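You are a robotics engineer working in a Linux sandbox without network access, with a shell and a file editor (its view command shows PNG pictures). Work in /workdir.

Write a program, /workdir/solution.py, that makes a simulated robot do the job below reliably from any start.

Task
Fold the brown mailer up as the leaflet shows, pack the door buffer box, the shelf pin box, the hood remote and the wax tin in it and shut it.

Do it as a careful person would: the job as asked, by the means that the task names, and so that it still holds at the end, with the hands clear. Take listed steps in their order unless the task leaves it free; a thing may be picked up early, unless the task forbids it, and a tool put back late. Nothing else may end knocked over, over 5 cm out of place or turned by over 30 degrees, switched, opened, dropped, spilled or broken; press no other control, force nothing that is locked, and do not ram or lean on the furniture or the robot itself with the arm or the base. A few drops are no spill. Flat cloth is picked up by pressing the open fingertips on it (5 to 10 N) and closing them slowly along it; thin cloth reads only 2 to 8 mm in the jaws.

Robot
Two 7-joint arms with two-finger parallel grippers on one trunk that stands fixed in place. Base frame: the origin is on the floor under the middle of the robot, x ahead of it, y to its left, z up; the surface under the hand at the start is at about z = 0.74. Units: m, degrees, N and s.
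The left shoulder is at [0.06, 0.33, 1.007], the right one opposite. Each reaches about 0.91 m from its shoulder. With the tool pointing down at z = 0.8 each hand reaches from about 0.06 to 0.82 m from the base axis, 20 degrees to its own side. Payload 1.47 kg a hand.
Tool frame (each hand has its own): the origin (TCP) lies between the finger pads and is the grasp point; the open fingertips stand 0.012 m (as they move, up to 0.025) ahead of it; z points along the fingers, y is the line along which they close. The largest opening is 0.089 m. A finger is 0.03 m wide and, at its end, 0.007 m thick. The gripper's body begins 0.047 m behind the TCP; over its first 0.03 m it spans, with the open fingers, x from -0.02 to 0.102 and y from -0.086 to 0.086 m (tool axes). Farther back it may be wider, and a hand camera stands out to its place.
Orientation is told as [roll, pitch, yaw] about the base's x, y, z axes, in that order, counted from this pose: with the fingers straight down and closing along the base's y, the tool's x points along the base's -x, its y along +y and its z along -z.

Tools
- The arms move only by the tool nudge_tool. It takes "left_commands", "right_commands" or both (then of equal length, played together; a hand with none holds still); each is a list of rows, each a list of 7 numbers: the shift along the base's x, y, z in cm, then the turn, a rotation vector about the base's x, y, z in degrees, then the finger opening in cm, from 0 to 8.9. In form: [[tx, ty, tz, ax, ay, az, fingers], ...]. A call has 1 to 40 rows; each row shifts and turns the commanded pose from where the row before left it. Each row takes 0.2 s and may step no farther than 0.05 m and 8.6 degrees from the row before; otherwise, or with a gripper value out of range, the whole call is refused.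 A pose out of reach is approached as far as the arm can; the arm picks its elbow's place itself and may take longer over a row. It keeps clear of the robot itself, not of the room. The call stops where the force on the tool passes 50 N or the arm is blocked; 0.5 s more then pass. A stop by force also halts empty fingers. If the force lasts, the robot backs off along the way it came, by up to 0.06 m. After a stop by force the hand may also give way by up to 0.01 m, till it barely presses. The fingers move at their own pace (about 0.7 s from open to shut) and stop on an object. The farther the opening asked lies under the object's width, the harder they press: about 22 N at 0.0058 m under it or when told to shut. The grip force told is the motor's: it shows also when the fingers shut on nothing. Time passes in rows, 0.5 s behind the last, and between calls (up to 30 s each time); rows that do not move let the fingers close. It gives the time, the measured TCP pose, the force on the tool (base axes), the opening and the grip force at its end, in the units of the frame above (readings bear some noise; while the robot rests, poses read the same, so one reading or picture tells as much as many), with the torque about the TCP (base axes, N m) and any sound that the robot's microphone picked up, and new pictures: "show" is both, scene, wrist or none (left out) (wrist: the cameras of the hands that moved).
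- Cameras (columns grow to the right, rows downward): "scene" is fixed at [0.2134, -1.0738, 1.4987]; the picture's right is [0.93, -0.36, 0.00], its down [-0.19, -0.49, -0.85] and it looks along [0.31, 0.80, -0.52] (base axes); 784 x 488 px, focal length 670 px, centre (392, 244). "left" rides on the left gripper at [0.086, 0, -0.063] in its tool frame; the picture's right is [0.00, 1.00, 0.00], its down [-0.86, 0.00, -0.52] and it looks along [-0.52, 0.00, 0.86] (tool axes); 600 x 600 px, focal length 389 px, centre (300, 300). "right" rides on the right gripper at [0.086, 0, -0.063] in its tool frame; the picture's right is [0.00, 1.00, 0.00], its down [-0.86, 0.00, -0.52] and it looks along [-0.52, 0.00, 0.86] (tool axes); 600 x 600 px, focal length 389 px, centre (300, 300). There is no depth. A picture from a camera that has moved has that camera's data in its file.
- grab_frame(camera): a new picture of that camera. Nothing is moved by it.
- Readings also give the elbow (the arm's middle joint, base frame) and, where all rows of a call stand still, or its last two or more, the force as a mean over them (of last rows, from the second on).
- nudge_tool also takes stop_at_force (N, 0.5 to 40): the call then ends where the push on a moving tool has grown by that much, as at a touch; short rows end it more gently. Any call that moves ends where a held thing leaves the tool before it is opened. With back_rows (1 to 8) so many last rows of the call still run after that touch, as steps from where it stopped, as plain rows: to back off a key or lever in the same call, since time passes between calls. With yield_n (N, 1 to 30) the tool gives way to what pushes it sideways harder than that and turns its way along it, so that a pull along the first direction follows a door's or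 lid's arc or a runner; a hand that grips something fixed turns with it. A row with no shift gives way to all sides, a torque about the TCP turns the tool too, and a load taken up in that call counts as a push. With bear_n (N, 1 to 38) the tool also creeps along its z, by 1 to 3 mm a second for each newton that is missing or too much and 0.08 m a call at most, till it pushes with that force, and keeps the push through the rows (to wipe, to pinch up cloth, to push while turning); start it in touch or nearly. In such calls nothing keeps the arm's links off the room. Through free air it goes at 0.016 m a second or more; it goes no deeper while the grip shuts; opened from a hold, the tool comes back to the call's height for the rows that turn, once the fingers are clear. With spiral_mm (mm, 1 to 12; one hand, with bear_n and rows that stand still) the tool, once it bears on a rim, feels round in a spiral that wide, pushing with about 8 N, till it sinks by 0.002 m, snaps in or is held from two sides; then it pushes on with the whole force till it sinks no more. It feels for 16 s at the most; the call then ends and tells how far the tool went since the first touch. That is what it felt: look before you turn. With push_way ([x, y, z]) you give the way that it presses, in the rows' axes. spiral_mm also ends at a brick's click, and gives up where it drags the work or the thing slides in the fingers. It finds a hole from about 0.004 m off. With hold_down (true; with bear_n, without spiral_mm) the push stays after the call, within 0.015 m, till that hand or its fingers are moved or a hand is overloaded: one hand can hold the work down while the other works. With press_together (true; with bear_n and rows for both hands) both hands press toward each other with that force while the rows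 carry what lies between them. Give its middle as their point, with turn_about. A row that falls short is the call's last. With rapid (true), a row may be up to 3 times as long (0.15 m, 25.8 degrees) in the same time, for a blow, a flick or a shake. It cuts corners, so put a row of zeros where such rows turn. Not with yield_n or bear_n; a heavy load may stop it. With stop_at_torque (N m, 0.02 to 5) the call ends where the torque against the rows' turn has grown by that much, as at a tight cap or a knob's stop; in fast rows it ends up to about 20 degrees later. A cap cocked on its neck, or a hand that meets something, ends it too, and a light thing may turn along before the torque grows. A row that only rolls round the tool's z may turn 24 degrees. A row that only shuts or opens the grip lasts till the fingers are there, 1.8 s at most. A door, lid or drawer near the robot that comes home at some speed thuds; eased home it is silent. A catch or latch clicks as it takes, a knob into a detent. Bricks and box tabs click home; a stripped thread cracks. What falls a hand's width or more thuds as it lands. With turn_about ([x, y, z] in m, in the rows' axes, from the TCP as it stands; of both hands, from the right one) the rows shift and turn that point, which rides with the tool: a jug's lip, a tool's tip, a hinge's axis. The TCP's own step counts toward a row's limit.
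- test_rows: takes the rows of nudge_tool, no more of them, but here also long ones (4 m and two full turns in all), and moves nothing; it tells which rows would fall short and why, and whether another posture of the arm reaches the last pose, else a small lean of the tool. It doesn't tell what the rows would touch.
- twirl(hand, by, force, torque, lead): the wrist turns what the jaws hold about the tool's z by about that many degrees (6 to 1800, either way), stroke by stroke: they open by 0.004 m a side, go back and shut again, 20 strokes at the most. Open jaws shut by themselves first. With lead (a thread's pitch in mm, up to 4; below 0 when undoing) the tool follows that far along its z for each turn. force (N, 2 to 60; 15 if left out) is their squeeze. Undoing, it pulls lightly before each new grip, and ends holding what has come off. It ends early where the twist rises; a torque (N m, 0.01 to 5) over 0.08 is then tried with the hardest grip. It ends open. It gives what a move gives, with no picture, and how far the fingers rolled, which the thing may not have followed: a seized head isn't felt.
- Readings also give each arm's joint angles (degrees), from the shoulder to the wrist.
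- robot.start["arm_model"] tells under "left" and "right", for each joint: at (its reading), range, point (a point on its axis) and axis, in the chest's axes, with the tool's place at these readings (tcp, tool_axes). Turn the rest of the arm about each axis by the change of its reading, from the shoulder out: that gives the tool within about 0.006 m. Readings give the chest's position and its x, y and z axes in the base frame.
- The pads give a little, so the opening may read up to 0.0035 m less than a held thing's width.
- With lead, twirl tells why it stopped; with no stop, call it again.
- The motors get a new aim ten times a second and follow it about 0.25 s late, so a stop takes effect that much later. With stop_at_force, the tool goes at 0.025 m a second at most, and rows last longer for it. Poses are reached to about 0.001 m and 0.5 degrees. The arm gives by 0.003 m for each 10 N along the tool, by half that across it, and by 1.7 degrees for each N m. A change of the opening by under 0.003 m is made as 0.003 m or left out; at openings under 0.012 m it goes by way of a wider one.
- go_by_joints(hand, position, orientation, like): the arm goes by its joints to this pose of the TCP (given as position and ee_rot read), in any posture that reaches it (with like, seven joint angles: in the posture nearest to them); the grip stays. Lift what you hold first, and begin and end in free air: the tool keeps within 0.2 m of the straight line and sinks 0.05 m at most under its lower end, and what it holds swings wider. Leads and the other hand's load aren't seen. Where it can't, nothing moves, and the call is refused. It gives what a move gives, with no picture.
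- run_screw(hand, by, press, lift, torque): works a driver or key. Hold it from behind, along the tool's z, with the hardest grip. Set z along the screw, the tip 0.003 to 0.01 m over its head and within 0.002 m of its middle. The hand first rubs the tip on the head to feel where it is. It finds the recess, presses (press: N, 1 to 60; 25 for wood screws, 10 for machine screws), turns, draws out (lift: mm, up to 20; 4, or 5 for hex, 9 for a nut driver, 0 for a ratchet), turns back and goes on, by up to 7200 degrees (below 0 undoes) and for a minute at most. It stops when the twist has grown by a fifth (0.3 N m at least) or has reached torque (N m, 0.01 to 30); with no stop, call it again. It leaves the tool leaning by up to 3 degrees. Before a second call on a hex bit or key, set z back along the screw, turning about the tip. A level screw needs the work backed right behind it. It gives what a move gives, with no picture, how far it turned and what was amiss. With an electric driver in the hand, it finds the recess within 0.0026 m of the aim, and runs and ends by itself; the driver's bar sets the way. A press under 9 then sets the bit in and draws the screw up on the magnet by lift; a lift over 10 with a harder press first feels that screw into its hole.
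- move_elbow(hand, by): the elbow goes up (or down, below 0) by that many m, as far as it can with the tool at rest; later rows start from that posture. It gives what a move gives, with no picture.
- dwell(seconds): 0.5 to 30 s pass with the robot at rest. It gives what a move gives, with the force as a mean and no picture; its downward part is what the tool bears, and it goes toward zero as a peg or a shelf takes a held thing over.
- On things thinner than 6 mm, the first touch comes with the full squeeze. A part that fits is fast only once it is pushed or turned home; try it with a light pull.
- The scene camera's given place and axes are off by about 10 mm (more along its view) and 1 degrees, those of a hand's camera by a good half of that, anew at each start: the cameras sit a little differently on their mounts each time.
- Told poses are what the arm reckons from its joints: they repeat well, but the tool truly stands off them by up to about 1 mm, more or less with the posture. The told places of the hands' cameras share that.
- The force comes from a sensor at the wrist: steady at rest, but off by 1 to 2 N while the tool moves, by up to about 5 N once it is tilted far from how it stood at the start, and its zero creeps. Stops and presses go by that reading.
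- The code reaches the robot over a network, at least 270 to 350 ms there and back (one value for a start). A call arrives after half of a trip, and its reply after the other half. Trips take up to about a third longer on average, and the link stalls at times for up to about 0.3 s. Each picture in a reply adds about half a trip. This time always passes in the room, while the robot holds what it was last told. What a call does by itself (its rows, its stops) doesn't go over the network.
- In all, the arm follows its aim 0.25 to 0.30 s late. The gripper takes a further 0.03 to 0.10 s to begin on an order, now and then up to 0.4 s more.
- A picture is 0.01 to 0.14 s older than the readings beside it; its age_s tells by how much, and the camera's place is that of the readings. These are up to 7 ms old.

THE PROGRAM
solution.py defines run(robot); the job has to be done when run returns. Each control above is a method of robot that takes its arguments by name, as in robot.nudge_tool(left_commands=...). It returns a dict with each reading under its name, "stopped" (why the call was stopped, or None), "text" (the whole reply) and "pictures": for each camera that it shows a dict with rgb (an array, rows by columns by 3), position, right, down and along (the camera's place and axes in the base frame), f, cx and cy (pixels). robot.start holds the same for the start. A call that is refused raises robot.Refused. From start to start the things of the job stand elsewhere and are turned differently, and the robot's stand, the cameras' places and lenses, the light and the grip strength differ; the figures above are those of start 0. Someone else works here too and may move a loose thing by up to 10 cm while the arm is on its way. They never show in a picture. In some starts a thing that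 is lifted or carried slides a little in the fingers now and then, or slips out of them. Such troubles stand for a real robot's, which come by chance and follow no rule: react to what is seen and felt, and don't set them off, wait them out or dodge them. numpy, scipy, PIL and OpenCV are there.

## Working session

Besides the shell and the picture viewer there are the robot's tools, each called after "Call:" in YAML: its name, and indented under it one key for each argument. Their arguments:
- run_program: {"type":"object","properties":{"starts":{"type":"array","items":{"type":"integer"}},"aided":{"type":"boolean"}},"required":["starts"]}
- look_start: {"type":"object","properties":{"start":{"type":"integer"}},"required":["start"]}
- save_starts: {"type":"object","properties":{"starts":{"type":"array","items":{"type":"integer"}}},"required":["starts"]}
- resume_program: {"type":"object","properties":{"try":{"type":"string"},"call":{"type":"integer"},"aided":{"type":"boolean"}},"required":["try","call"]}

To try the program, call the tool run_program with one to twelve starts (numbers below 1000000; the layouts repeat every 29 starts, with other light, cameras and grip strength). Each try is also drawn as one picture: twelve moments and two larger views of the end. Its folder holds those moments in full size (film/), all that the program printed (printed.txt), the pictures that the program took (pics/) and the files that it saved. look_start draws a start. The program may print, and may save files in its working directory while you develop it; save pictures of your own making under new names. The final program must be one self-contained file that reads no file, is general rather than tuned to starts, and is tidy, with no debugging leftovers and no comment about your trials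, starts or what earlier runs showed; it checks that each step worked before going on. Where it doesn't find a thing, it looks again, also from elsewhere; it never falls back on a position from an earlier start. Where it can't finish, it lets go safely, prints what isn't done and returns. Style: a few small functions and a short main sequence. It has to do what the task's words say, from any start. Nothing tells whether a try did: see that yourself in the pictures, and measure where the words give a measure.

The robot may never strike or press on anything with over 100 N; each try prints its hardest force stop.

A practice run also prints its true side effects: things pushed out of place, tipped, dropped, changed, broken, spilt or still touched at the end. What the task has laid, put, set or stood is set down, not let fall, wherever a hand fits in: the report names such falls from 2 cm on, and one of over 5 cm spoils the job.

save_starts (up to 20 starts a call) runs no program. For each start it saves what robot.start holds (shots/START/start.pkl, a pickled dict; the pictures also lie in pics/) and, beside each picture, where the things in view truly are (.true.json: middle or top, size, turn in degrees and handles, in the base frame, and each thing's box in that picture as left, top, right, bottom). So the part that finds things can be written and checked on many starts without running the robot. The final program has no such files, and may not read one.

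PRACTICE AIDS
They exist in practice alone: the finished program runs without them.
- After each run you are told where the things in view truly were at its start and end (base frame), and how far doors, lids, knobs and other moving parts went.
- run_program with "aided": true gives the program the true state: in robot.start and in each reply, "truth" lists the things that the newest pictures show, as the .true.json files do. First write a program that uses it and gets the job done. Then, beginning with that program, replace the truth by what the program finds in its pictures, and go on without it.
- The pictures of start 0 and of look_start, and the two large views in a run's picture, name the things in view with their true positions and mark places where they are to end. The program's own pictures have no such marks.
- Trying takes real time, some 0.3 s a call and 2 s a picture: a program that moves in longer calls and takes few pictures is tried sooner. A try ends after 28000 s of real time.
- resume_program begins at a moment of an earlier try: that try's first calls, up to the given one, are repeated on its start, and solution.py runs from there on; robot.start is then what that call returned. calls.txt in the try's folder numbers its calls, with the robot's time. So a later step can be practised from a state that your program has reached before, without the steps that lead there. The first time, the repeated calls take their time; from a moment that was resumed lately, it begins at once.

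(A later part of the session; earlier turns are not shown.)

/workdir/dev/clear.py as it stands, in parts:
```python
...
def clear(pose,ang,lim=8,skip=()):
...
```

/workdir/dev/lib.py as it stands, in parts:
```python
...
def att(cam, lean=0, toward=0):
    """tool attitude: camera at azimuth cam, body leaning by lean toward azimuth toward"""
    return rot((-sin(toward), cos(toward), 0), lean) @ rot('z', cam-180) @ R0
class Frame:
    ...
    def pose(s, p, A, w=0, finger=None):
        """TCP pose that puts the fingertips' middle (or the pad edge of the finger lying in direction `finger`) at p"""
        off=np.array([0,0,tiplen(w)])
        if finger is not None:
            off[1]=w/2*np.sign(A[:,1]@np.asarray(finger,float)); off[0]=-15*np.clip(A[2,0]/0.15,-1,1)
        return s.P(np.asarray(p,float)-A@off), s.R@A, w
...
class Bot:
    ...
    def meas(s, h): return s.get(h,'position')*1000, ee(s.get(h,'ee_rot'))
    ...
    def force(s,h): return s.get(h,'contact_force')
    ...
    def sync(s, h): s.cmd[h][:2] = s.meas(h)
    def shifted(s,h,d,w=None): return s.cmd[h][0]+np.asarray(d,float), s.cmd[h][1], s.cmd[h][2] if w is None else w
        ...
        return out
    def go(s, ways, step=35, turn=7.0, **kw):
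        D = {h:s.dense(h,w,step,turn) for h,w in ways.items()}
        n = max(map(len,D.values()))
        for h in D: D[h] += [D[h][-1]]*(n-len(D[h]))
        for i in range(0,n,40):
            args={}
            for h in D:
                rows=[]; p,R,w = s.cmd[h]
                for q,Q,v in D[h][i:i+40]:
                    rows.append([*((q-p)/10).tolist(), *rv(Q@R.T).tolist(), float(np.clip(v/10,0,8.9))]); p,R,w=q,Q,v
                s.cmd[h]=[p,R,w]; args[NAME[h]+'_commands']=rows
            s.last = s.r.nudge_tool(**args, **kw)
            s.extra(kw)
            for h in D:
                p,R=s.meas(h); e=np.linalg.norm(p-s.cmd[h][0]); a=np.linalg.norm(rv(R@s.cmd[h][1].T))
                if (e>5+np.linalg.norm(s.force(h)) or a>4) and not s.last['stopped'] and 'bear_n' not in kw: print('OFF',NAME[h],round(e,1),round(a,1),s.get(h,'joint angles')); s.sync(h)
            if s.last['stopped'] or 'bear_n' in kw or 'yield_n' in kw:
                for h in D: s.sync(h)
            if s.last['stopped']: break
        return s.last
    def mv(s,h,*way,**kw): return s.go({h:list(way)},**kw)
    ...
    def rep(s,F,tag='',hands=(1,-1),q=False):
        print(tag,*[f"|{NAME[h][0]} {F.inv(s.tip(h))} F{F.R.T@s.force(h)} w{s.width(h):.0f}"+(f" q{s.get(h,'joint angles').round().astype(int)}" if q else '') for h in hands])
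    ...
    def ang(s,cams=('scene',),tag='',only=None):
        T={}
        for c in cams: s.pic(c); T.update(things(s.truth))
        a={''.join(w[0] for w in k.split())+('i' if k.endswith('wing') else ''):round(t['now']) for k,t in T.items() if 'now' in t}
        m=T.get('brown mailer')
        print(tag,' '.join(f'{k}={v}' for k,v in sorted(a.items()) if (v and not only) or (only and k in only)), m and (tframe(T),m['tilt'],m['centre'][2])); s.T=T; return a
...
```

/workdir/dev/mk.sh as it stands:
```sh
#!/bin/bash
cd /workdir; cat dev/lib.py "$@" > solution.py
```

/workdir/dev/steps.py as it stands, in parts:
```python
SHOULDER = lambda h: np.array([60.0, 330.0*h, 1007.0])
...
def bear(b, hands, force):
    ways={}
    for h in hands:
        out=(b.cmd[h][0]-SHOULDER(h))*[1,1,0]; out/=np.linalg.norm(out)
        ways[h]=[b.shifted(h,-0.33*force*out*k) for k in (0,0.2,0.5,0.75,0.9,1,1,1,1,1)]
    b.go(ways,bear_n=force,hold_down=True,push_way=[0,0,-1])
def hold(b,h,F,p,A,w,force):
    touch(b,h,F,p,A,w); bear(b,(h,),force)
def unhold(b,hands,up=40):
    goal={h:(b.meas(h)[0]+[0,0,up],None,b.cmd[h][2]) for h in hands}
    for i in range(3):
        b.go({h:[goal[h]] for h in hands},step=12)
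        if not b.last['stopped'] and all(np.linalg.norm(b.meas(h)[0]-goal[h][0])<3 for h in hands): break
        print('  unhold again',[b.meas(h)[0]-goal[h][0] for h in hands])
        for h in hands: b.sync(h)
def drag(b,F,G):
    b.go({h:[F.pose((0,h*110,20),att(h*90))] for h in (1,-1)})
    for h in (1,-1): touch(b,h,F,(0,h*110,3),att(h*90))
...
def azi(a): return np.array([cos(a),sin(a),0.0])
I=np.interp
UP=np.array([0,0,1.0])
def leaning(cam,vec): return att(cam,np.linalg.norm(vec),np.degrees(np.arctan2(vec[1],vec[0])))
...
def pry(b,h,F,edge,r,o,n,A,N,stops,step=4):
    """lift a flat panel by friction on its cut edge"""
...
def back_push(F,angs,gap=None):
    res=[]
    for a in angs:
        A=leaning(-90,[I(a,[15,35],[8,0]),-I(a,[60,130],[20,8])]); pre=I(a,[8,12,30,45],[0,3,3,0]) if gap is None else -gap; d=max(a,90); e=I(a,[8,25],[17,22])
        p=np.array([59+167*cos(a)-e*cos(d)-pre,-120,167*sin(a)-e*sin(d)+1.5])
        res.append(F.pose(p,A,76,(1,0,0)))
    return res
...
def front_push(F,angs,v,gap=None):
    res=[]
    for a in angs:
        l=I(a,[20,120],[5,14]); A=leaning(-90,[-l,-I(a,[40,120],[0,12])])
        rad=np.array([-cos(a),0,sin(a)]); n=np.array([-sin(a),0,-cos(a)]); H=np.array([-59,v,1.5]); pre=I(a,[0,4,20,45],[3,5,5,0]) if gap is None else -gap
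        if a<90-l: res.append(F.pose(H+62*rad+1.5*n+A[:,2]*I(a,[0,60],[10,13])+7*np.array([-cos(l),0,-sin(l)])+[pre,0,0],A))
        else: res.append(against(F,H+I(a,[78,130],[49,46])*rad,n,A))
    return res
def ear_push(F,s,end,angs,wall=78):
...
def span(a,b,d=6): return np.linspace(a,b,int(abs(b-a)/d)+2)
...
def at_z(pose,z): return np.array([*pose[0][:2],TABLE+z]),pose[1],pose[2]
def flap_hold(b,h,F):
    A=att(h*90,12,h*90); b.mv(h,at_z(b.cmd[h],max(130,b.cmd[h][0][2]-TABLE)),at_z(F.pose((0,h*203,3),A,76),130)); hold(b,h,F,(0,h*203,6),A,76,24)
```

View /workdir/start0/pics/000_scene.png

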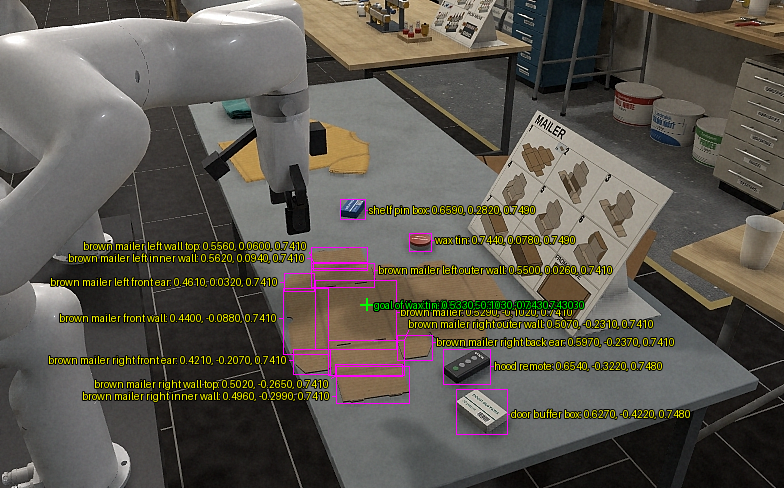

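View /workdir/dev/leaf.png

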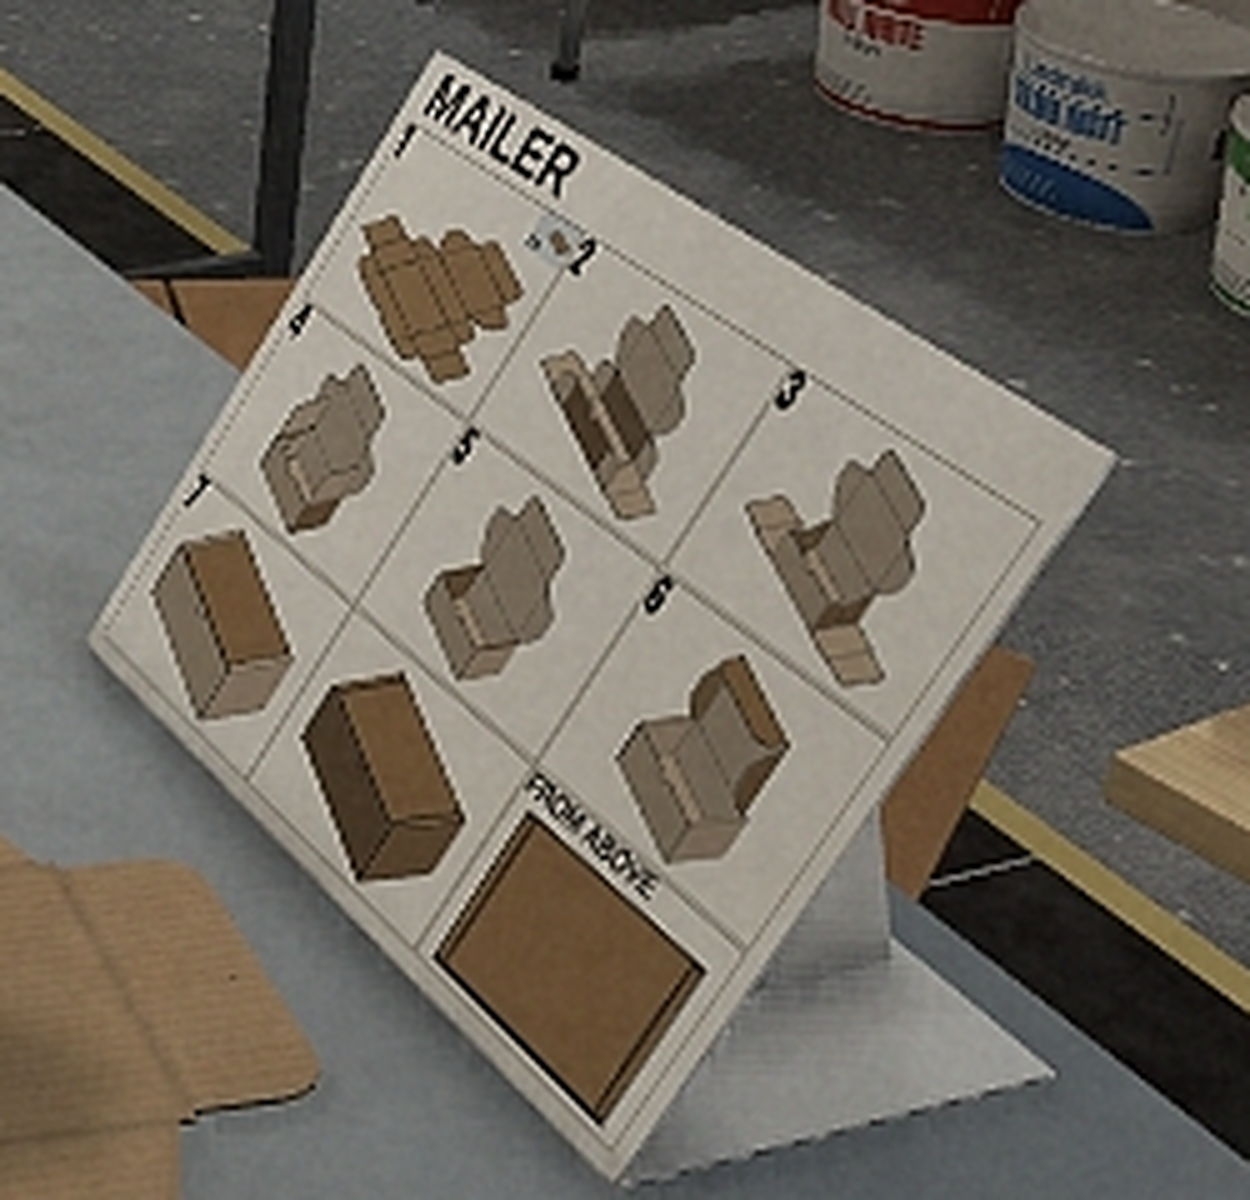

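```bash
cd /workdir; cat runs/018_start9/calls.txt | cut -c1-160 | head -40; cat shots/0/pics/000_scene.true.json | head -c 5000
```

```text
1 1.6 s nudge_tool
2 7.4 s go_by_joints
3 9.1 s nudge_tool
4 15.3 s go_by_joints
5 17.0 s nudge_tool
6 18.1 s nudge_tool
7 20.4 s nudge_tool
8 21.4 s nudge_tool
9 23.6 s nudge_tool
10 24.8 s nudge_tool
11 25.9 s nudge_tool
12 27.0 s nudge_tool
13 28.1 s nudge_tool
14 31.8 s nudge_tool
15 34.0 s nudge_tool
16 34.4 s grab_frame
17 34.9 s grab_frame
18 36.5 s nudge_tool
19 37.6 s nudge_tool
20 39.7 s nudge_tool
21 40.8 s nudge_tool
22 42.9 s nudge_tool
23 44.1 s nudge_tool
24 45.2 s nudge_tool
25 46.3 s nudge_tool
26 47.8 s nudge_tool
27 50.1 s nudge_tool
28 50.5 s grab_frame
29 51.0 s grab_frame
30 53.6 s nudge_tool
31 54.7 s nudge_tool
32 56.9 s nudge_tool
33 59.0 s nudge_tool
34 60.3 s nudge_tool
35 61.4 s nudge_tool
36 63.1 s nudge_tool
37 64.6 s nudge_tool
38 66.5 s nudge_tool
39 67.6 s nudge_tool
40 69.7 s nudge_tool
{"time_s": 0.0, "things": [{"name": "brown mailer", "centre": [0.529, -0.102, 0.741], "size": [0.196, 0.118, 0.003], "yaw": -99.0, "tilt": 0, "foot_top_z": [0.74, 0.743], "box": [315, 280, 396, 349]}, {"name": "door buffer box", "centre": [0.627, -0.422, 0.748], "size": [0.066, 0.044, 0.017], "yaw": -73.0, "tilt": 0, "foot_top_z": [0.74, 0.757], "box": [456, 389, 507, 434]}, {"name": "brown mailer inside", "top": [0.533, -0.103, 0.743], "size": [0.152, 0.091], "yaw": -99.0}, {"name": "shelf pin box", "centre": [0.659, 0.282, 0.749], "size": [0.062, 0.04, 0.018], "yaw": 52.0, "tilt": 0, "foot_top_z": [0.74, 0.758], "box": [340, 199, 365, 219]}, {"name": "hood remote", "centre": [0.654, -0.322, 0.748], "size": [0.036, 0.078, 0.016], "yaw": 106.0, "tilt": 0, "foot_top_z": [0.74, 0.756], "box": [443, 349, 490, 384]}, {"name":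 "wax tin", "centre": [0.744, 0.078, 0.749], "size": [0.048, 0.048, 0.018], "yaw": 146.0, "tilt": 0, "foot_top_z": [0.74, 0.758], "box": [409, 233, 431, 251]}, {"name": "brown mailer left front ear", "centre": [0.461, 0.032, 0.741], "handles": [[0.468, 0.052, 0.741]], "moves": "turns", "axis": [0.99, -0.16, 0.0], "pivot": [0.454, 0.006, 0.741], "now": -0.0, "shut_open": [90.0, 0.0], "box": [284, 273, 314, 291]}, {"name": "brown mailer right front ear", "centre": [0.421, -0.207, 0.741], "handles": [[0.421, -0.228, 0.741]], "moves": "turns", "axis": [-0.99, 0.16, 0.0], "pivot": [0.423, -0.181, 0.741], "now": -0.0, "shut_open": [90.0, 0.0], "box": [293, 349, 330, 374]}, {"name": "brown mailer left inner wall", "centre": [0.562, 0.094, 0.741], "handles": [[0.565, 0.117, 0.741]], "moves": "turns", "axis": [0.99, -0.16, 0.0], "pivot": [0.556, 0.063, 0.741], "now": 0.0, "shut_open": [90.0, 0.0], "box": [311, 247, 367, 268]}, {"name": "brown mailer left wall top", "centre": [0.556, 0.06, 0.741], "moves": "turns", "axis": [0.99, -0.16, 0.0], "pivot": [0.555, 0.057, 0.741], "now": 0.0, "shut_open": [90.0, 0.0], "box": [313, 262, 367, 270]}, {"name": "brown mailer left outer wall", "centre": [0.55, 0.026, 0.741], "moves": "turns", "axis": [0.99, -0.16, 0.0], "pivot": [0.545, -0.005, 0.741], "now": -0.0, "shut_open": [90.0, 0.0], "box": [311, 263, 374, 287]}, {"name": "brown mailer right wall top", "centre": [0.502, -0.265, 0.741], "moves": "turns", "axis": [-0.99, 0.16, 0.0], "pivot": [0.502, -0.261, 0.741], "now": 0.0, "shut_open": [90.0, 0.0], "box": [335, 364, 402, 376]}, {"name": "brown mailer right outer wall", "centre": [0.507, -0.231, 0.741], "moves": "turns", "axis": [-0.99, 0.16, 0.0], "pivot": [0.513, -0.199, 0.741], "now": -0.0, "shut_open": [90.0, 0.0], "box": [328, 340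, 404, 375]}, {"name": "brown mailer right inner wall", "centre": [0.496, -0.299, 0.741], "handles": [[0.492, -0.322, 0.741]], "moves": "turns", "axis": [-0.99, 0.16, 0.0], "pivot": [0.501, -0.268, 0.741], "now": 0.0, "shut_open": [90.0, 0.0], "box": [336, 366, 409, 403]}, {"name": "brown mailer front wall", "centre": [0.44, -0.088, 0.741], "moves": "turns", "axis": [0.16, 0.99, 0.0], "pivot": [0.471, -0.093, 0.741], "now": 0.0, "shut_open": [90.0, 0.0], "box": [283, 288, 328, 354]}, {"name": "brown mailer right back ear", "centre": [0.597, -0.237, 0.741], "handles": [[0.59, -0.256, 0.741]], "moves": "turns", "axis": [-0.99, 0.16, 0.0], "pivot": [0.603, -0.211, 0.741], "now": 0.0, "shut_open": [90.0, 0.0], "box": [397, 335, 432, 360]}]}
```

```bash
cd /workdir; cat > dev/e.py <<'EOF'
def run(robot):
    b=Bot(robot); F=Frame(517,0,-0.5); AH=att(0,40,80)
    s0=front_push(F,[0],-48,10)[0]
    b.go({1:[F.pose((28,-22,60),AH)],-1:[at_z(F.pose((-130,-130,0),att(-90)),60)]}); b.rep(F,'pre',q=True)
    hold(b,1,F,(28,-22,3),AH,0,24); b.rep(F,'held',q=True)
    b.mv(-1,at_z(s0,60),s0); b.rep(F,'front',q=True)
    for a0,a1 in ((0,2),(4,12),(15,25),(28,75),(78,110),(112,138)):
        b.mv(-1,*front_push(F,span(a0,a1,3),-48),step=4); b.rep(F,a1); b.ang((-1,),only=('fw',))
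    b.rep(F,'end',q=True)
    b.mv(-1,*front_push(F,span(130,70,10),-48,5)); b.mv(-1,b.shifted(-1,(-20,-60,60))); A=b.ang((1,-1))
    unhold(b,(1,),60); A=b.ang((1,-1))
EOF
dev/mk.sh dev/steps.py dev/e.py
```

```text
(no output)
```

Call:
resume_program:
  try: "runs/018_start9"
  call: 29
  aided: true

```text
start 9: the program ran to its end; ended at 91 s after 25 calls; force stops 0; side effects: none; picture: runs/026_start9/film.png
truly, at the start (base frame, m): brown mailer middle [0.575, 0.005, 0.741], turned -93.0 degrees; door buffer box middle [0.558, -0.285, 0.748], turned -85.0 degrees; brown mailer inside top [0.579, 0.005, 0.743], turned -93.0 degrees; shelf pin box middle [0.52, 0.307, 0.749], turned -121.0 degrees; hood remote middle [0.719, -0.296, 0.748], turned -163.0 degrees; wax tin middle [0.716, 0.243, 0.749], turned 23.0 degrees; brown mailer right front ear middle [0.479, -0.111, 0.741], turned to -0.0 degrees (shut 90.0, open 0.0); brown mailer right inner wall middle [0.564, -0.194, 0.741], turned to 0.0 degrees (shut 90.0, open 0.0); brown mailer right wall top middle [0.566, -0.16, 0.741], turned to 0.0 degrees (shut 90.0, open 0.0); brown mailer left front ear middle [0.493, 0.131, 0.741], turned to -0.0 degrees (shut 90.0, open 0.0); brown mailer right outer wall middle [0.568, -0.125, 0.741], turned to -0.0 degrees (shut 90.0, open 0.0); brown mailer left inner wall middle [0.587, 0.204, 0.741], turned to 0.0 degrees (shut 90.0, open 0.0); brown mailer left wall top middle [0.585, 0.169, 0.741], turned to 0.0 degrees (shut 90.0, open 0.0); brown mailer left outer wall middle [0.583, 0.135, 0.741], turned to -0.0 degrees (shut 90.0, open 0.0); brown mailer right back ear middle [0.657, -0.121, 0.741], turned to 0.0 degrees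 (shut 90.0, open 0.0); brown mailer front wall middle [0.485, 0.01, 0.741], turned to 0.0 degrees (shut 90.0, open 0.0)
truly, at the end (base frame, m): brown mailer middle [0.514, 0.003, 0.742], turned -90.0 degrees; door buffer box middle [0.558, -0.285, 0.748], turned -85.0 degrees; brown mailer inside top [0.518, 0.003, 0.743], turned -90.0 degrees; shelf pin box middle [0.52, 0.307, 0.749], turned -121.0 degrees; hood remote middle [0.719, -0.296, 0.748], turned -163.0 degrees; brown mailer back wall middle [0.605, 0.004, 0.742], turned to -0.0 degrees (shut 90.0, open 0.0); brown mailer right front ear middle [0.444, -0.119, 0.769], turned to 0.0 degrees (shut 90.0, open 0.0); brown mailer front wall middle [0.443, 0.003, 0.77], turned to 67.9 degrees (shut 90.0, open 0.0); brown mailer right back ear middle [0.604, -0.117, 0.742], turned to 0.0 degrees (shut 90.0, open 0.0); brown mailer right outer wall middle [0.515, -0.127, 0.742], turned to 0.0 degrees (shut 90.0, open 0.0); brown mailer left back ear middle [0.602, 0.125, 0.742], turned to 0.0 degrees (shut 90.0, open 0.0); brown mailer lid middle [0.693, 0.004, 0.742], turned to -0.0 degrees (shut 90.0, open 0.0); brown mailer left outer wall middle [0.513, 0.133, 0.742], turned to 0.0 degrees (shut 90.0, open 0.0); brown mailer left front ear middle [0.443, 0.124, 0.769], turned to 0.1 degrees (shut 90.0, open 0.0); brown mailer right wall top middle [0.515, -0.162, 0.742], turned to 0.0 degrees (shut 90.0, open 0.0); brown mailer right inner wall middle [0.515, -0.196, 0.742], turned to -0.0 degrees (shut 90.0, open 0.0)
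truly, parts that move: brown mailer right front ear turns from 90 (shut) to 0 (open) degrees: -0 at the start, -0 to -0 on the way, 0 at the end; brown mailer right inner wall turns from 90 (shut) to 0 (open) degrees: 0 at the start, 0 to 0 on the way, -0 at the end; brown mailer right wall top turns from 90 (shut) to 0 (open) degrees: 0 at the start, 0 to 0.1 on the way, 0 at the end; brown mailer left front ear turns from 90 (shut) to 0 (open) degrees: -0 at the start, -0 to 0.1 on the way, 0.1 at the end; brown mailer right outer wall turns from 90 (shut) to 0 (open) degrees: -0 at the start, -0 to 0.1 on the way, 0 at the end; brown mailer left inner wall turns from 90 (shut) to 0 (open) degrees: 0 at the start, 0 to 0 on the way, -0 at the end; brown mailer left wall top turns from 90 (shut) to 0 (open) degrees: 0 at the start, 0 to 0.1 on the way, 0.1 at the end; brown mailer left outer wall turns from 90 (shut) to 0 (open) degrees: -0 at the start, -0 to 0.1 on the way, 0 at the end
pre |l [ 29.  -22.3  60.1] F[ 0.3  0.6 -0.3] w0 q[  0  34  27 108  40  39 -10] |r [-129.7 -130.2   35.1] F[ 0.  -0.1  0. ] w0 q[ 36   2  -4 146   0  32 122]
held |l [ 29.3 -22.1   5.2] F[ 2.1 -1.3 24.4] w0 q[  0  42  29 108  42  33 -16] |r [-130.  -130.1   35.2] F[0.1 0.  0.1] w0 q[ 36   2  -4 146   0  32 122]
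front |l [ 29.3 -22.1   5.2] F[ 1.6 -1.2 24.9] w0 q[  0  42  29 108  42  33 -16] |r [-137.9  -48.   -10.9] F[0.  0.  0.3] w0 q[ 43  15  -1 141 -10  21 141]
2 |l [ 30.9 -21.5   5.4] F[ 3.7 -1.7 23.4] w0 |r [-132.   -48.9  -12.2] F[-13.6  -1.2   1.6] w0
 fw=-2 (F(518.0,0.0,0.0), 0, 0.742)
12 |l [ 31.7 -20.4   5.2] F[ 4.9 -1.2 22.8] w0 |r [-129.6  -49.3   -3.2] F[-11.8  -1.4  -1.1] w0
 fw=8 (F(520.0,0.0,0.6), 0, 0.741)
25 |l [ 31.7 -20.3   5.2] F[ 4.8 -1.  22.7] w0 |r [-126.8  -49.1    9.6] F[-12.9  -2.7  -0.2] w0
 fw=19 (F(520.0,0.0,0.6), 0, 0.741)
75 |l [ 31.8 -20.3   5.2] F[ 4.5 -0.8 23.2] w0 |r [-83.2 -45.7  45.6] F[-3.4  0.8 -0.1] w0
 fw=75 (F(520.0,0.0,0.6), 0, 0.741)
110 |l [ 31.8 -20.3   5.2] F[ 4.4 -0.8 23.3] w0 |r [-53.  -47.2  47.8] F[-3.2  0.3  0.2] w0
 fw=104 (F(520.0,0.0,0.6), 0, 0.741)
138 |l [ 31.7 -20.3   5.2] F[ 4.6 -0.9 23.2] w0 |r [-31.1 -46.6  38.1] F[-3.5  1.1  2. ] w0
 fw=130 (F(520.0,0.0,0.6), 0, 0.741)
end |l [ 31.7 -20.3   5.2] F[ 4.6 -0.9 23.2] w0 q[  0  42  28 107  42  32 -16] |r [-31.1 -46.6  38.1] F[-3.5  1.1  2. ] w0 q[ 30  15   4 137   7  10 117]
 fw=68 (F(520.0,0.0,0.6), 0, 0.741)
OFF left 18.6 1.7 [ -0.7  34.8  27.8 109.1  40.9  38.  -11.4]
  unhold again [array([ -6.4,   4.5, -16.9])]
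 fw=68 (F(514.0,3.0,0.6), 0, 0.742)
```

```bash
cd /workdir; tail -3 runs/026_start9/calls.txt; python - <<'EOF'
import re
s=open('dev/steps.py').read()
s=s.replace("""    b.go(ways,bear_n=force,hold_down=True,push_way=[0,0,-1])
""","""    b.go(ways,bear_n=force,hold_down=True,push_way=[0,0,-1])
    b.held={**getattr(b,'held',{}),**{h:force for h in hands}}
""")
s=s.replace("""def unhold(b,hands,up=40):
    goal={h:(b.meas(h)[0]+[0,0,up],None,b.cmd[h][2]) for h in hands}
""","""def unhold(b,hands,up=40):
    goal={h:(b.meas(h)[0]+[0,0,up],None,b.cmd[h][2]) for h in hands}
    ways={}
    for h in hands:
        out=(b.cmd[h][0]-SHOULDER(h))*[1,1,0]; out/=np.linalg.norm(out); f=max(b.force(h)[2],0)
        ways[h]=[b.shifted(h,(0.33*f*out+UP*f/1.5)*k) for k in (0.25,0.5,0.75,1,1)]
    b.go(ways,quiet=True); b.rep(Frame(0,0,0),'eased',hands)
    for h in hands: b.sync(h)
""")
s=s.replace("pre=I(a,[0,4,20,45],[3,5,5,0])","pre=I(a,[0,4,20,45],[0,1,1,0])")
open('dev/steps.py','w').write(s)
s=open('dev/lib.py').read()
s=s.replace("def go(s, ways, step=35, turn=7.0, **kw):","def go(s, ways, step=35, turn=7.0, quiet=False, **kw):").replace("and 'bear_n' not in kw: print","and 'bear_n' not in kw and not quiet: print")
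open('dev/lib.py','w').write(s)
EOF
cat > dev/e.py <<'EOF'
def run(robot):
    b=Bot(robot); F=Frame(514,3,0.6); A1=att(90,12,90); n=azi(-18); AW=leaning(-108,6*n+18*azi(-108))
    b.go({1:[at_z(b.cmd[1],130),F.pose((-8,50,100),A1,56),F.pose((-8,50,30),A1,56)],-1:[at_z(b.cmd[-1],130),F.pose((230,-119,100),AW,60,n),F.pose((230,-119,40),AW,60,n)]})
    hold(b,1,F,(-8,50,6),A1,56,24); b.ang((1,-1))
    a=pry(b,-1,F,(221.5,-117),162.5,azi(0),n,AW,6,(10,25,40,52)); A=b.ang((1,-1))
    if a<42: return
    b.mv(-1,*back_push(F,[35,20,8],10)); b.rep(F,'down',q=True); b.ang((-1,),only=('bw','l','rlwi','tf'))
    for a0,a1 in ((8,12),(14,30),(32,82)):
        b.mv(-1,*back_push(F,span(a0,a1,3)),step=12); b.rep(F,a1,q=True); b.ang((-1,),only=('bw','l','rlwi','tf'))
    b.mv(-1,*back_push(F,span(75,30,8)),step=25); A=b.ang((1,-1))
    if A['bw']<20: return
    unhold(b,(1,)); flap_hold(b,1,F); b.rep(F,'flap',q=True); b.ang((1,-1))
    for a0,a1 in ((35,90),(95,130),(133,145)):
        b.mv(-1,*back_push(F,span(a0,a1,5))); b.rep(F,a1,q=True); b.ang((1,),only=('bw','l','rlwi','tf','fw'))
    b.mv(-1,*back_push(F,span(140,60,8)),step=25); b.ang((1,-1))
EOF
dev/mk.sh dev/steps.py dev/e.py
```

```text
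52 90.3 s nudge_tool
53 90.6 s grab_frame
54 91.1 s grab_frame
```

Call:
resume_program:
  try: "runs/026_start9"
  call: 54
  aided: true

```text
start 9: the program ran to its end; ended at 172 s after 47 calls; force stops 0; side effects: wb box left inner is still touched; picture: runs/027_start9/film.png
truly, at the start (base frame, m): brown mailer middle [0.575, 0.005, 0.741], turned -93.0 degrees; door buffer box middle [0.558, -0.285, 0.748], turned -85.0 degrees; brown mailer inside top [0.579, 0.005, 0.743], turned -93.0 degrees; shelf pin box middle [0.52, 0.307, 0.749], turned -121.0 degrees; hood remote middle [0.719, -0.296, 0.748], turned -163.0 degrees; wax tin middle [0.716, 0.243, 0.749], turned 23.0 degrees; brown mailer right front ear middle [0.479, -0.111, 0.741], turned to -0.0 degrees (shut 90.0, open 0.0); brown mailer right inner wall middle [0.564, -0.194, 0.741], turned to 0.0 degrees (shut 90.0, open 0.0); brown mailer right wall top middle [0.566, -0.16, 0.741], turned to 0.0 degrees (shut 90.0, open 0.0); brown mailer left front ear middle [0.493, 0.131, 0.741], turned to -0.0 degrees (shut 90.0, open 0.0); brown mailer right outer wall middle [0.568, -0.125, 0.741], turned to -0.0 degrees (shut 90.0, open 0.0); brown mailer left inner wall middle [0.587, 0.204, 0.741], turned to 0.0 degrees (shut 90.0, open 0.0); brown mailer left wall top middle [0.585, 0.169, 0.741], turned to 0.0 degrees (shut 90.0, open 0.0); brown mailer left outer wall middle [0.583, 0.135, 0.741], turned to -0.0 degrees (shut 90.0, open 0.0); brown mailer right back ear middle [0.657, -0.121, 0.741], turned to 0.0 degrees (shut 90.0, open 0.0); brown mailer front wall middle [0.485, 0.01, 0.741], turned to 0.0 degrees (shut 90.0, open 0.0)
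truly, at the end (base frame, m): brown mailer middle [0.512, 0.003, 0.742], turned -90.0 degrees; door buffer box middle [0.558, -0.285, 0.748], turned -85.0 degrees; brown mailer inside top [0.516, 0.003, 0.743], turned -90.0 degrees; shelf pin box middle [0.52, 0.307, 0.749], turned -121.0 degrees; hood remote middle [0.719, -0.296, 0.748], turned -163.0 degrees; wax tin middle [0.716, 0.243, 0.749], turned 23.0 degrees; brown mailer left inner wall middle [0.514, 0.202, 0.741], turned to 0.1 degrees (shut 90.0, open 0.0); brown mailer right lid wing middle [0.612, -0.108, 0.855], turned to 1.5 degrees (shut 90.0, open 0.0); brown mailer left wall top middle [0.513, 0.168, 0.741], turned to -0.1 degrees (shut 90.0, open 0.0); brown mailer left outer wall middle [0.513, 0.133, 0.742], turned to 0.0 degrees (shut 90.0, open 0.0); brown mailer left front ear middle [0.443, 0.125, 0.769], turned to 0.1 degrees (shut 90.0, open 0.0); brown mailer left back ear middle [0.583, 0.124, 0.769], turned to -1.2 degrees (shut 90.0, open 0.0); brown mailer lid middle [0.613, 0.003, 0.854], turned to 1.2 degrees (shut 90.0, open 0.0); brown mailer right back ear middle [0.582, -0.118, 0.769], turned to -1.2 degrees (shut 90.0, open 0.0); brown mailer tuck flap middle [0.642, 0.002, 0.935], turned to 0.0 degrees (shut 90.0, open 0.0); brown mailer back wall middle [0.582, 0.003, 0.771], turned to 69.1 degrees (shut 90.0, open 0.0)
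truly, parts that move: brown mailer right front ear turns from 90 (shut) to 0 (open) degrees: -0 at the start, -0 to -0 on the way, 0 at the end; brown mailer right inner wall turns from 90 (shut) to 0 (open) degrees: 0 at the start, 0 to 0 on the way, -0 at the end; brown mailer right wall top turns from 90 (shut) to 0 (open) degrees: 0 at the start, 0 to 0.1 on the way, 0 at the end; brown mailer left front ear turns from 90 (shut) to 0 (open) degrees: -0 at the start, -0 to 0.1 on the way, 0.1 at the end; brown mailer right outer wall turns from 90 (shut) to 0 (open) degrees: -0 at the start, -0 to 0.1 on the way, 0 at the end; brown mailer left inner wall turns from 90 (shut) to 0 (open) degrees: 0 at the start, 0 to 0.1 on the way, 0.1 at the end; brown mailer left wall top turns from 90 (shut) to 0 (open) degrees: 0 at the start, -0.1 to 0.1 on the way, -0.1 at the end; brown mailer left outer wall turns from 90 (shut) to 0 (open) degrees: -0 at the start, -0 to 0.1 on the way, 0 at the end
 fw=68 (F(514.0,3.0,0.0), 0, 0.741)
catch 2 [-8.2  2.7 -0.5] [ 6.5 -2.1  1.2] [-4.6 -1.3  0.4]
 pry 10 8.7 [ 5.1 -3.  -1.2]
 pry 25 8.8 [ 4.6 -2.2 -2. ]
 pry 40 9.5 [ 4.4 -2.6 -2. ]
 pry 52 10.2 [ 5.4 -2.3 -2.1]
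 bw=10 fw=68 l=-2 (F(513.0,3.0,0.0), 0, 0.741)
down |l [-8.2 50.7  5.2] F[-3.5  0.2 24.6] w59 q[ 24  25   6 123  17  27 104] |r [ 198.1 -106.9   17.9] F[-0.3  0.  -0.2] w76 q[13 64 -2 51 24 70 92]
 bw=9 l=-2 rlwi=-2 tf=0 (F(513.0,3.0,0.0), 0, 0.741)
12 |l [-8.2 50.7  5.1] F[-3.4  0.  24.2] w59 q[ 24  25   6 123  17  27 104] |r [ 184.9 -107.2   29.8] F[ 3.7 -0.2  0.1] w77 q[14 58 -2 60 24 67 91]
 bw=12 l=-2 rlwi=-1 tf=0 (F(513.0,3.0,0.0), 0, 0.741)
30 |l [-8.2 50.7  5.1] F[-3.4  0.3 24.3] w59 q[ 24  25   6 123  17  27 104] |r [ 167.1 -106.8   73. ] F[ 4.9 -0.5  1.6] w78 q[15 44 -2 79 26 57 89]
 bw=26 l=4 rlwi=0 tf=0 (F(513.0,3.0,0.0), 0, 0.741)
82 |l [-8.2 50.7  5.1] F[-3.5  0.2 24.6] w59 q[ 24  25   6 123  17  27 104] |r [  46.1 -105.7  148.6] F[0.9 0.4 0.1] w76 q[ 22  15  -3 110  21  51  95]
 bw=75 l=10 rlwi=0 tf=0 (F(513.0,3.0,0.0), 0, 0.741)
 bw=33 fw=68 l=1 (F(513.0,3.0,0.0), 0, 0.741)
  > stopped in row 5 (left hand): the held thing left the tool; the commanded pose is now the measured one
eased |l [506.2  53.6   6.1] F[0.  0.2 0.1] w55
flap |l [ -0.6 202.6   4.8] F[-1.1 -2.8 24.3] w80 q[ 13  20   0 132  25  27  81] |r [ 164.  -106.3   68.6] F[-0.4 -0.4 -0.2] w76 q[15 44 -2 79 26 57 89]
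 bw=33 l=1 (F(513.0,3.0,0.0), 0, 0.742)
90 |l [ -0.6 202.6   4.8] F[-0.5 -2.9 23.5] w80 q[ 13  20   0 132  25  27  81] |r [  22.1 -106.3  149.9] F[ 0.9 -0.2  0.5] w76 q[ 23  11  -3 116  20  50  97]
 l=7 rlwi=0 tf=0 (F(513.0,3.0,0.0), 0, 0.742)
130 |l [ -0.7 202.6   4.8] F[-1.3 -2.7 24.5] w80 q[ 13  20   0 132  25  27  81] |r [ -70.7 -107.   114.2] F[ 0.9  0.2 -0.1] w76 q[ 28   1   0 135  11  41 109]
 l=7 rlwi=5 tf=0 (F(512.0,3.0,-0.3), 0, 0.742)
145 |l [ -0.7 202.6   4.8] F[-1.4 -2.5 24.5] w80 q[ 13  20   0 132  25  27  81] |r [ -96.4 -106.9   86.4] F[ 1.2 -1.1  1.1] w77 q[ 29   0   1 141  12  36 110]
 fw=68 l=11 rlwi=6 tf=0 (F(512.0,3.0,0.0), 0, 0.742)
 bw=69 l=1 lbe=-1 rbe=-1 rlwi=2 (F(512.0,3.0,0.0), 0, 0.742)
```

View /workdir/runs/027_start9/film.png

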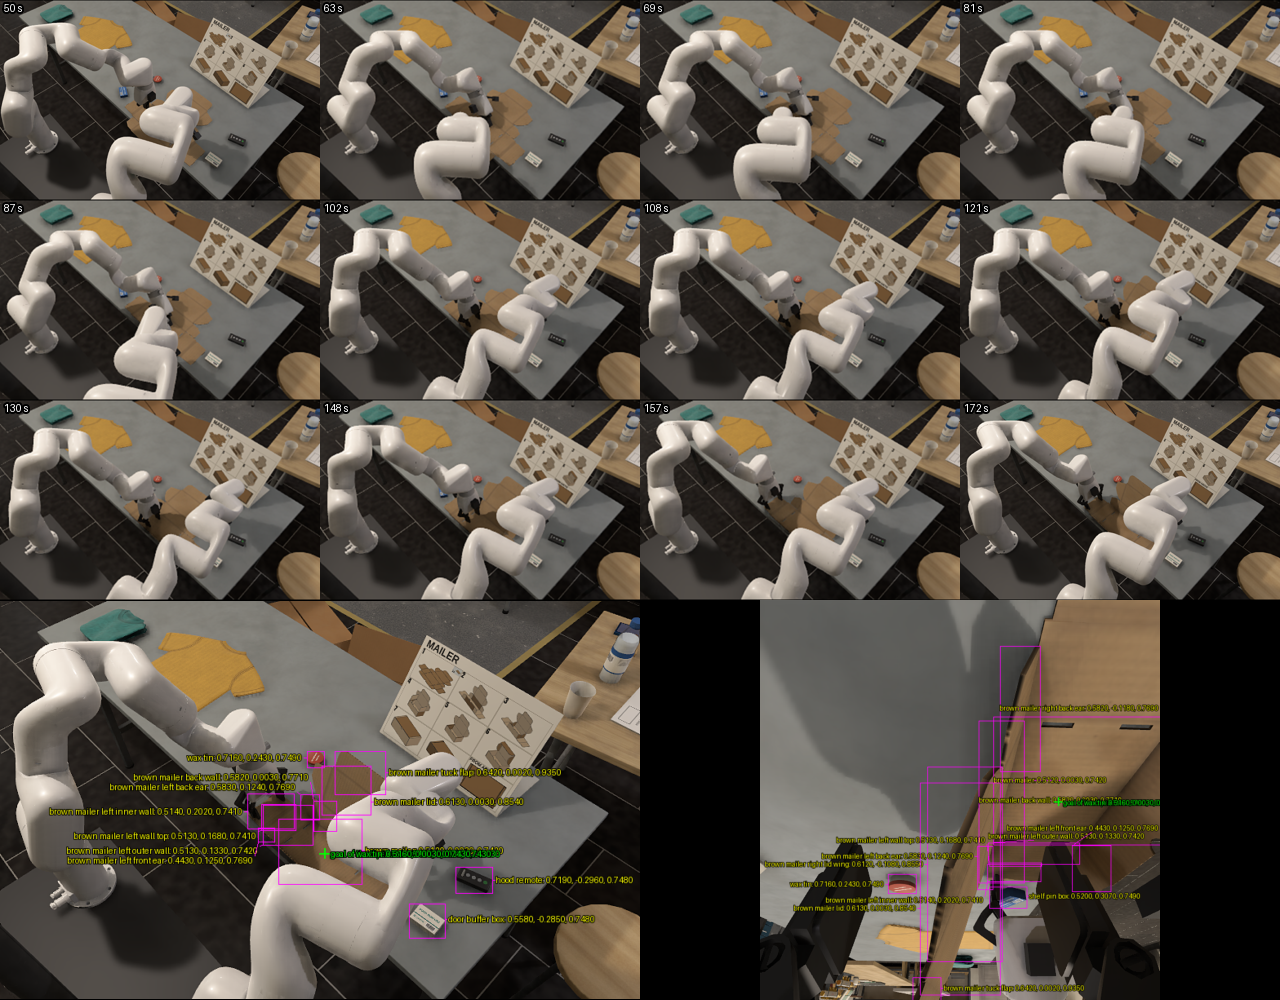

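```bash
cd /workdir; tail -3 runs/027_start9/calls.txt; ls runs/027_start9/pics | tail; ls runs/027_start9/film
```

```text
99 171.2 s nudge_tool
100 171.6 s grab_frame
101 172.1 s grab_frame
120_left.json
120_left.png
122_left.json
122_left.png
125_left.json
125_left.png
127_left.json
127_left.png
128_right.json
128_right.png
00_50s.png
01_63s.png
02_69s.png
03_81s.png
04_87s.png
05_102s.png
06_108s.png
07_121s.png
08_130s.png
09_148s.png
10_157s.png
11_172s.png
```

```bash
cd /workdir; cat > dev/t.py <<'EOF'
from clear import *
exec(open('steps.py').read())
for end,key in ((1,'rbe'),(-1,'rfe')):
  for a in (-20,0,20,45,70,90,115,140,165):
    p=ear_push(Z,-1,end,[a],69)[0]; ang=dict(fw=68,bw=69); ang[key]=max(a,0)
    if end<0: ang['rbe']=85
    print(key,a,(p[0]+p[1][:,2]*24.4),clear(p,ang,5))
EOF
cd dev; python t.py; cd ..
cat > dev/e.py <<'EOF'
def run(robot):
    b=Bot(robot); F=Frame(512,3,0); s=-1
    b.mv(s,b.shifted(s,(0,s*80,0)))
    p0=ear_push(F,s,1,[-25],69)[0]
    b.mv(s,(p0[0]+F.R@[10,s*70,60],p0[1],0),p0); b.rep(F,'be0',q=True)
    for a0,a1 in ((-20,45),(50,90),(95,140),(143,160)):
        b.mv(s,*ear_push(F,s,1,span(a0,a1,5),69)); b.rep(F,a1,q=True); b.ang((s,1),only=('bw','rbe','rlwi','l'))
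    b.mv(s,*ear_push(F,s,1,span(150,70,8),69)); b.mv(s,b.shifted(s,(0,s*40,60)));  b.ang((1,-1))
    p0=ear_push(F,s,-1,[-25],68)[0]
    b.mv(s,at_z(b.cmd[s],130),at_z(p0,130),p0); b.rep(F,'fe0',q=True)
    for a0,a1 in ((-20,45),(50,90),(95,140),(143,160)):
        b.mv(s,*ear_push(F,s,-1,span(a0,a1,5),68)); b.rep(F,a1,q=True); b.ang((s,1),only=('fw','rfe','rbe'))
    b.mv(s,*ear_push(F,s,-1,span(150,70,8),68)); b.mv(s,b.shifted(s,(0,s*20,100)));  b.ang((1,-1))
EOF
dev/mk.sh dev/steps.py dev/e.py
```

```text
rbe -20 [  91.8 -127.5   10.3] {'fin+/rbe': 4, 'tip-/rbe': 3, 'fin-/rbe': -1}
rbe 0 [  82.3 -135.    14. ] {'tip+/rbe': -1, 'fin+/rbe': 2, 'tip-/rbe': -1, 'fin-/rbe': -1}
rbe 20 [  69.2 -138.7   19. ] {'tip+/rbe': 3, 'tip-/rbe': -1, 'fin-/rbe': 1}
rbe 45 [  50.5 -135.9   22.9] {'tip+/rbe': 3, 'tip-/rbe': 0, 'fin-/rbe': 2}
rbe 70 [  34.3 -124.4   26. ] {'tip+/rbe': 1, 'tip-/rbe': 0}
rbe 90 [  26.7 -110.9   28.9] {'tip+/rbe': 1, 'tip-/rbe': 0}
rbe 115 [ 23.5 -93.4  30.1] {'tip+/rbe': 2, 'tip-/rbe': 0}
rbe 140 [ 29.  -74.3  28. ] {'tip+/rbe': 4, 'tip-/rbe': 1}
rbe 165 [ 45.1 -59.   21.8] {'tip+/rbe': 5, 'tip-/rbe': 1}
rfe -20 [ -90.4 -124.9    2.3] {'fin-/fw': 0, 'tip+/rfe': 4, 'fin+/rfe': -1, 'tip-/rfe': 4, 'fin-/rfe': -1}
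rfe 0 [ -77.8 -133.     7.1] {'tip+/rfe': -1, 'fin+/rfe': -1, 'tip-/rfe': -1, 'fin-/rfe': -1, 'tip+/row': 5, 'tip-/row': 5}
rfe 20 [ -64.5 -136.1   10.8] {'tip+/rfe': -1, 'fin+/rfe': -1, 'tip-/rfe': -1, 'fin-/rfe': -1}
rfe 45 [ -48.4 -132.7   15.2] {'tip+/rfe': -1, 'fin+/rfe': -1, 'tip-/rfe': -1, 'fin-/rfe': -1}
rfe 70 [ -38.4 -121.7   17.9] {'tip+/rfe': -1, 'fin+/rfe': -1, 'tip-/rfe': -1, 'fin-/rfe': -1}
rfe 90 [ -32.9 -111.5   20. ] {'tip+/rfe': 0, 'fin+/rfe': 0, 'tip-/rfe': 0, 'fin-/rfe': 0}
rfe 115 [-29.1 -96.9  21.5] {'tip+/rfe': 0, 'fin+/rfe': 4, 'tip-/rfe': 0, 'fin-/rfe': 4}
rfe 140 [-29.2 -78.4  21.5] {'tip+/rfe': 0, 'tip-/rfe': 1}
rfe 165 [-38.5 -62.4  17.9] {'tip+/rfe': 0, 'tip-/rfe': 1}
```

Call:
resume_program:
  try: "runs/027_start9"
  call: 101
  aided: true

```text
start 9: the program ran to its end; ended at 229 s after 35 calls; force stops 0; side effects: wb box left inner is still touched; picture: runs/028_start9/film.png
truly, at the start (base frame, m): brown mailer middle [0.575, 0.005, 0.741], turned -93.0 degrees; door buffer box middle [0.558, -0.285, 0.748], turned -85.0 degrees; brown mailer inside top [0.579, 0.005, 0.743], turned -93.0 degrees; shelf pin box middle [0.52, 0.307, 0.749], turned -121.0 degrees; hood remote middle [0.719, -0.296, 0.748], turned -163.0 degrees; wax tin middle [0.716, 0.243, 0.749], turned 23.0 degrees; brown mailer right front ear middle [0.479, -0.111, 0.741], turned to -0.0 degrees (shut 90.0, open 0.0); brown mailer right inner wall middle [0.564, -0.194, 0.741], turned to 0.0 degrees (shut 90.0, open 0.0); brown mailer right wall top middle [0.566, -0.16, 0.741], turned to 0.0 degrees (shut 90.0, open 0.0); brown mailer left front ear middle [0.493, 0.131, 0.741], turned to -0.0 degrees (shut 90.0, open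 0.0); brown mailer right outer wall middle [0.568, -0.125, 0.741], turned to -0.0 degrees (shut 90.0, open 0.0); brown mailer left inner wall middle [0.587, 0.204, 0.741], turned to 0.0 degrees (shut 90.0, open 0.0); brown mailer left wall top middle [0.585, 0.169, 0.741], turned to 0.0 degrees (shut 90.0, open 0.0); brown mailer left outer wall middle [0.583, 0.135, 0.741], turned to -0.0 degrees (shut 90.0, open 0.0); brown mailer right back ear middle [0.657, -0.121, 0.741], turned to 0.0 degrees (shut 90.0, open 0.0); brown mailer front wall middle [0.485, 0.01, 0.741], turned to 0.0 degrees (shut 90.0, open 0.0)
truly, at the end (base frame, m): brown mailer middle [0.524, 0.006, 0.742], turned -88.0 degrees; door buffer box middle [0.558, -0.285, 0.748], turned -85.0 degrees; brown mailer inside top [0.528, 0.006, 0.743], turned -88.0 degrees; shelf pin box middle [0.52, 0.307, 0.749], turned -121.0 degrees; hood remote middle [0.719, -0.296, 0.748], turned -163.0 degrees; wax tin middle [0.716, 0.243, 0.749], turned 23.0 degrees; brown mailer left inner wall middle [0.516, 0.205, 0.741], turned to 0.2 degrees (shut 90.0, open 0.0); brown mailer left wall top middle [0.517, 0.171, 0.741], turned to 0.2 degrees (shut 90.0, open 0.0); brown mailer left outer wall middle [0.519, 0.136, 0.742], turned to -0.5 degrees (shut 90.0, open 0.0); brown mailer left back ear middle [0.594, 0.13, 0.768], turned to -1.2 degrees (shut 90.0, open 0.0); brown mailer left front ear middle [0.432, 0.124, 0.753], turned to 0.0 degrees (shut 90.0, open 0.0); brown mailer right front ear middle [0.442, -0.119, 0.752], turned to -1.3 degrees (shut 90.0, open 0.0); brown mailer right outer wall middle [0.53, -0.124, 0.742], turned to 0.5 degrees (shut 90.0, open 0.0); brown mailer right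 wall top middle [0.531, -0.158, 0.742], turned to 0.0 degrees (shut 90.0, open 0.0); brown mailer right back ear middle [0.58, -0.089, 0.781], turned to 85.3 degrees (shut 90.0, open 0.0); brown mailer right inner wall middle [0.533, -0.193, 0.742], turned to -0.0 degrees (shut 90.0, open 0.0)
truly, parts that move: brown mailer right front ear turns from 90 (shut) to 0 (open) degrees: -0 at the start, -1.3 to 0.1 on the way, -1.3 at the end; brown mailer right inner wall turns from 90 (shut) to 0 (open) degrees: 0 at the start, 0 to 0 on the way, -0 at the end; brown mailer right wall top turns from 90 (shut) to 0 (open) degrees: 0 at the start, 0 to 0 on the way, 0 at the end; brown mailer left front ear turns from 90 (shut) to 0 (open) degrees: -0 at the start, -0 to 0.1 on the way, 0 at the end; brown mailer right outer wall turns from 90 (shut) to 0 (open) degrees: -0 at the start, -0 to 0.5 on the way, 0.5 at the end; brown mailer left inner wall turns from 90 (shut) to 0 (open) degrees: 0 at the start, 0 to 0.3 on the way, 0.2 at the end; brown mailer left wall top turns from 90 (shut) to 0 (open) degrees: 0 at the start, -0.1 to 0.2 on the way, 0.2 at the end; brown mailer left outer wall turns from 90 (shut) to 0 (open) degrees: -0 at the start, -0.6 to 0.5 on the way, -0.5 at the end
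be0 |l [ -0.9 202.8   4.8] F[-1.5 -2.7 24.4] w80 q[ 13  20   0 132  25  27  81] |r [  94.  -125.4    8.6] F[-0.4  0.1 -0.4] w0 q[ -9  40  18 106  51  45 -36]
45 |l [ -0.9 202.9   4.8] F[-1.6 -2.6 24.3] w80 q[ 13  20   0 132  25  27  81] |r [  50.9 -137.1   22.7] F[ 0.2 -1.3 -0.3] w0 q[-10  25  24 127  78  25 -31]
 rbe=41 rlwi=2 (F(512.0,3.0,-0.5), 0, 0.742)
90 |l [ -0.9 202.9   4.8] F[-1.6 -2.5 24.3] w80 q[ 13  20   0 132  25  27  81] |r [  26.8 -111.1   29.5] F[-0.1 -0.9 -0.6] w0 q[ 18  19   7 132  48  13  64]
 rbe=89 rlwi=2 (F(512.0,3.0,-0.5), 0, 0.742)
140 |l [ -0.9 202.9   4.8] F[-1.6 -2.7 24.5] w80 q[ 13  20   0 132  25  27  81] |r [ 29.4 -74.7  28.7] F[-0.6 -0.3 -0.2] w0 q[ 58  25 -28 125   7  20 118]
 bw=62 rbe=137 rlwi=2 (F(512.0,3.0,-0.6), 0, 0.742)
160 |l [ -0.9 202.9   4.8] F[-1.7 -2.4 24.2] w80 q[ 13  20   0 132  25  27  81] |r [ 41.4 -61.2  23.6] F[-1.   0.  -0.4] w0 q[ 61  28 -30 125   6  13 122]
 bw=60 l=1 rbe=156 rlwi=2 (F(512.0,3.0,-0.6), 0, 0.742)
 lbe=-1 rbe=85 rlwi=2 (F(512.0,3.0,-0.5), 0, 0.742)
fe0 |l [ -0.2 205.3   4.3] F[-1.2  0.7 24.2] w80 q[ 13  20   0 132  25  27  81] |r [ -93.1 -122.     2.8] F[-3.  -2.2  6.8] w0 q[  2  14  28 140 -14  28  41]
45 |l [ -0.2 205.3   4.3] F[-1.2  0.6 23.9] w80 q[ 13  20   0 132  25  27  81] |r [ -49.  -132.3   15.9] F[-0.3  0.  -0.4] w0 q[ -7  18  33 132 -18  33  -5]
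 fw=21 rbe=85 rfe=-1 (F(524.0,6.0,2.6), 0, 0.742)
90 |l [ -0.2 205.3   4.3] F[-1.3  0.6 23.9] w80 q[ 13  20   0 132  25  27  81] |r [ -33.  -111.2   21.3] F[-0.4  0.  -0.4] w0 q[-14  24  42 127 -26  38 -43]
 fw=21 rbe=85 rfe=-1 (F(524.0,6.0,2.4), 0, 0.742)
140 |l [ -0.3 205.2   4.3] F[-1.2  0.4 23.9] w80 q[ 13  20   0 132  25  27  81] |r [-30.  -77.6  22.5] F[-0.2  0.  -0.3] w0 q[-17  31  49 121 -35  43 -84]
 fw=21 rbe=85 rfe=-1 (F(524.0,6.0,2.4), 0, 0.742)
160 |l [ -0.3 205.2   4.3] F[-1.2  0.6 23.8] w80 q[ 13  20   0 132  25  27  81] |r [-36.6 -64.4  19.7] F[-0.3  0.1 -0.6] w0 q[ -18   33   52  121  -39   44 -100]
 fw=21 rbe=85 rfe=-1 (F(524.0,6.0,2.3), 0, 0.742)
 lbe=-1 rbe=85 rfe=-1 (F(524.0,6.0,2.4), 0, 0.742)
```

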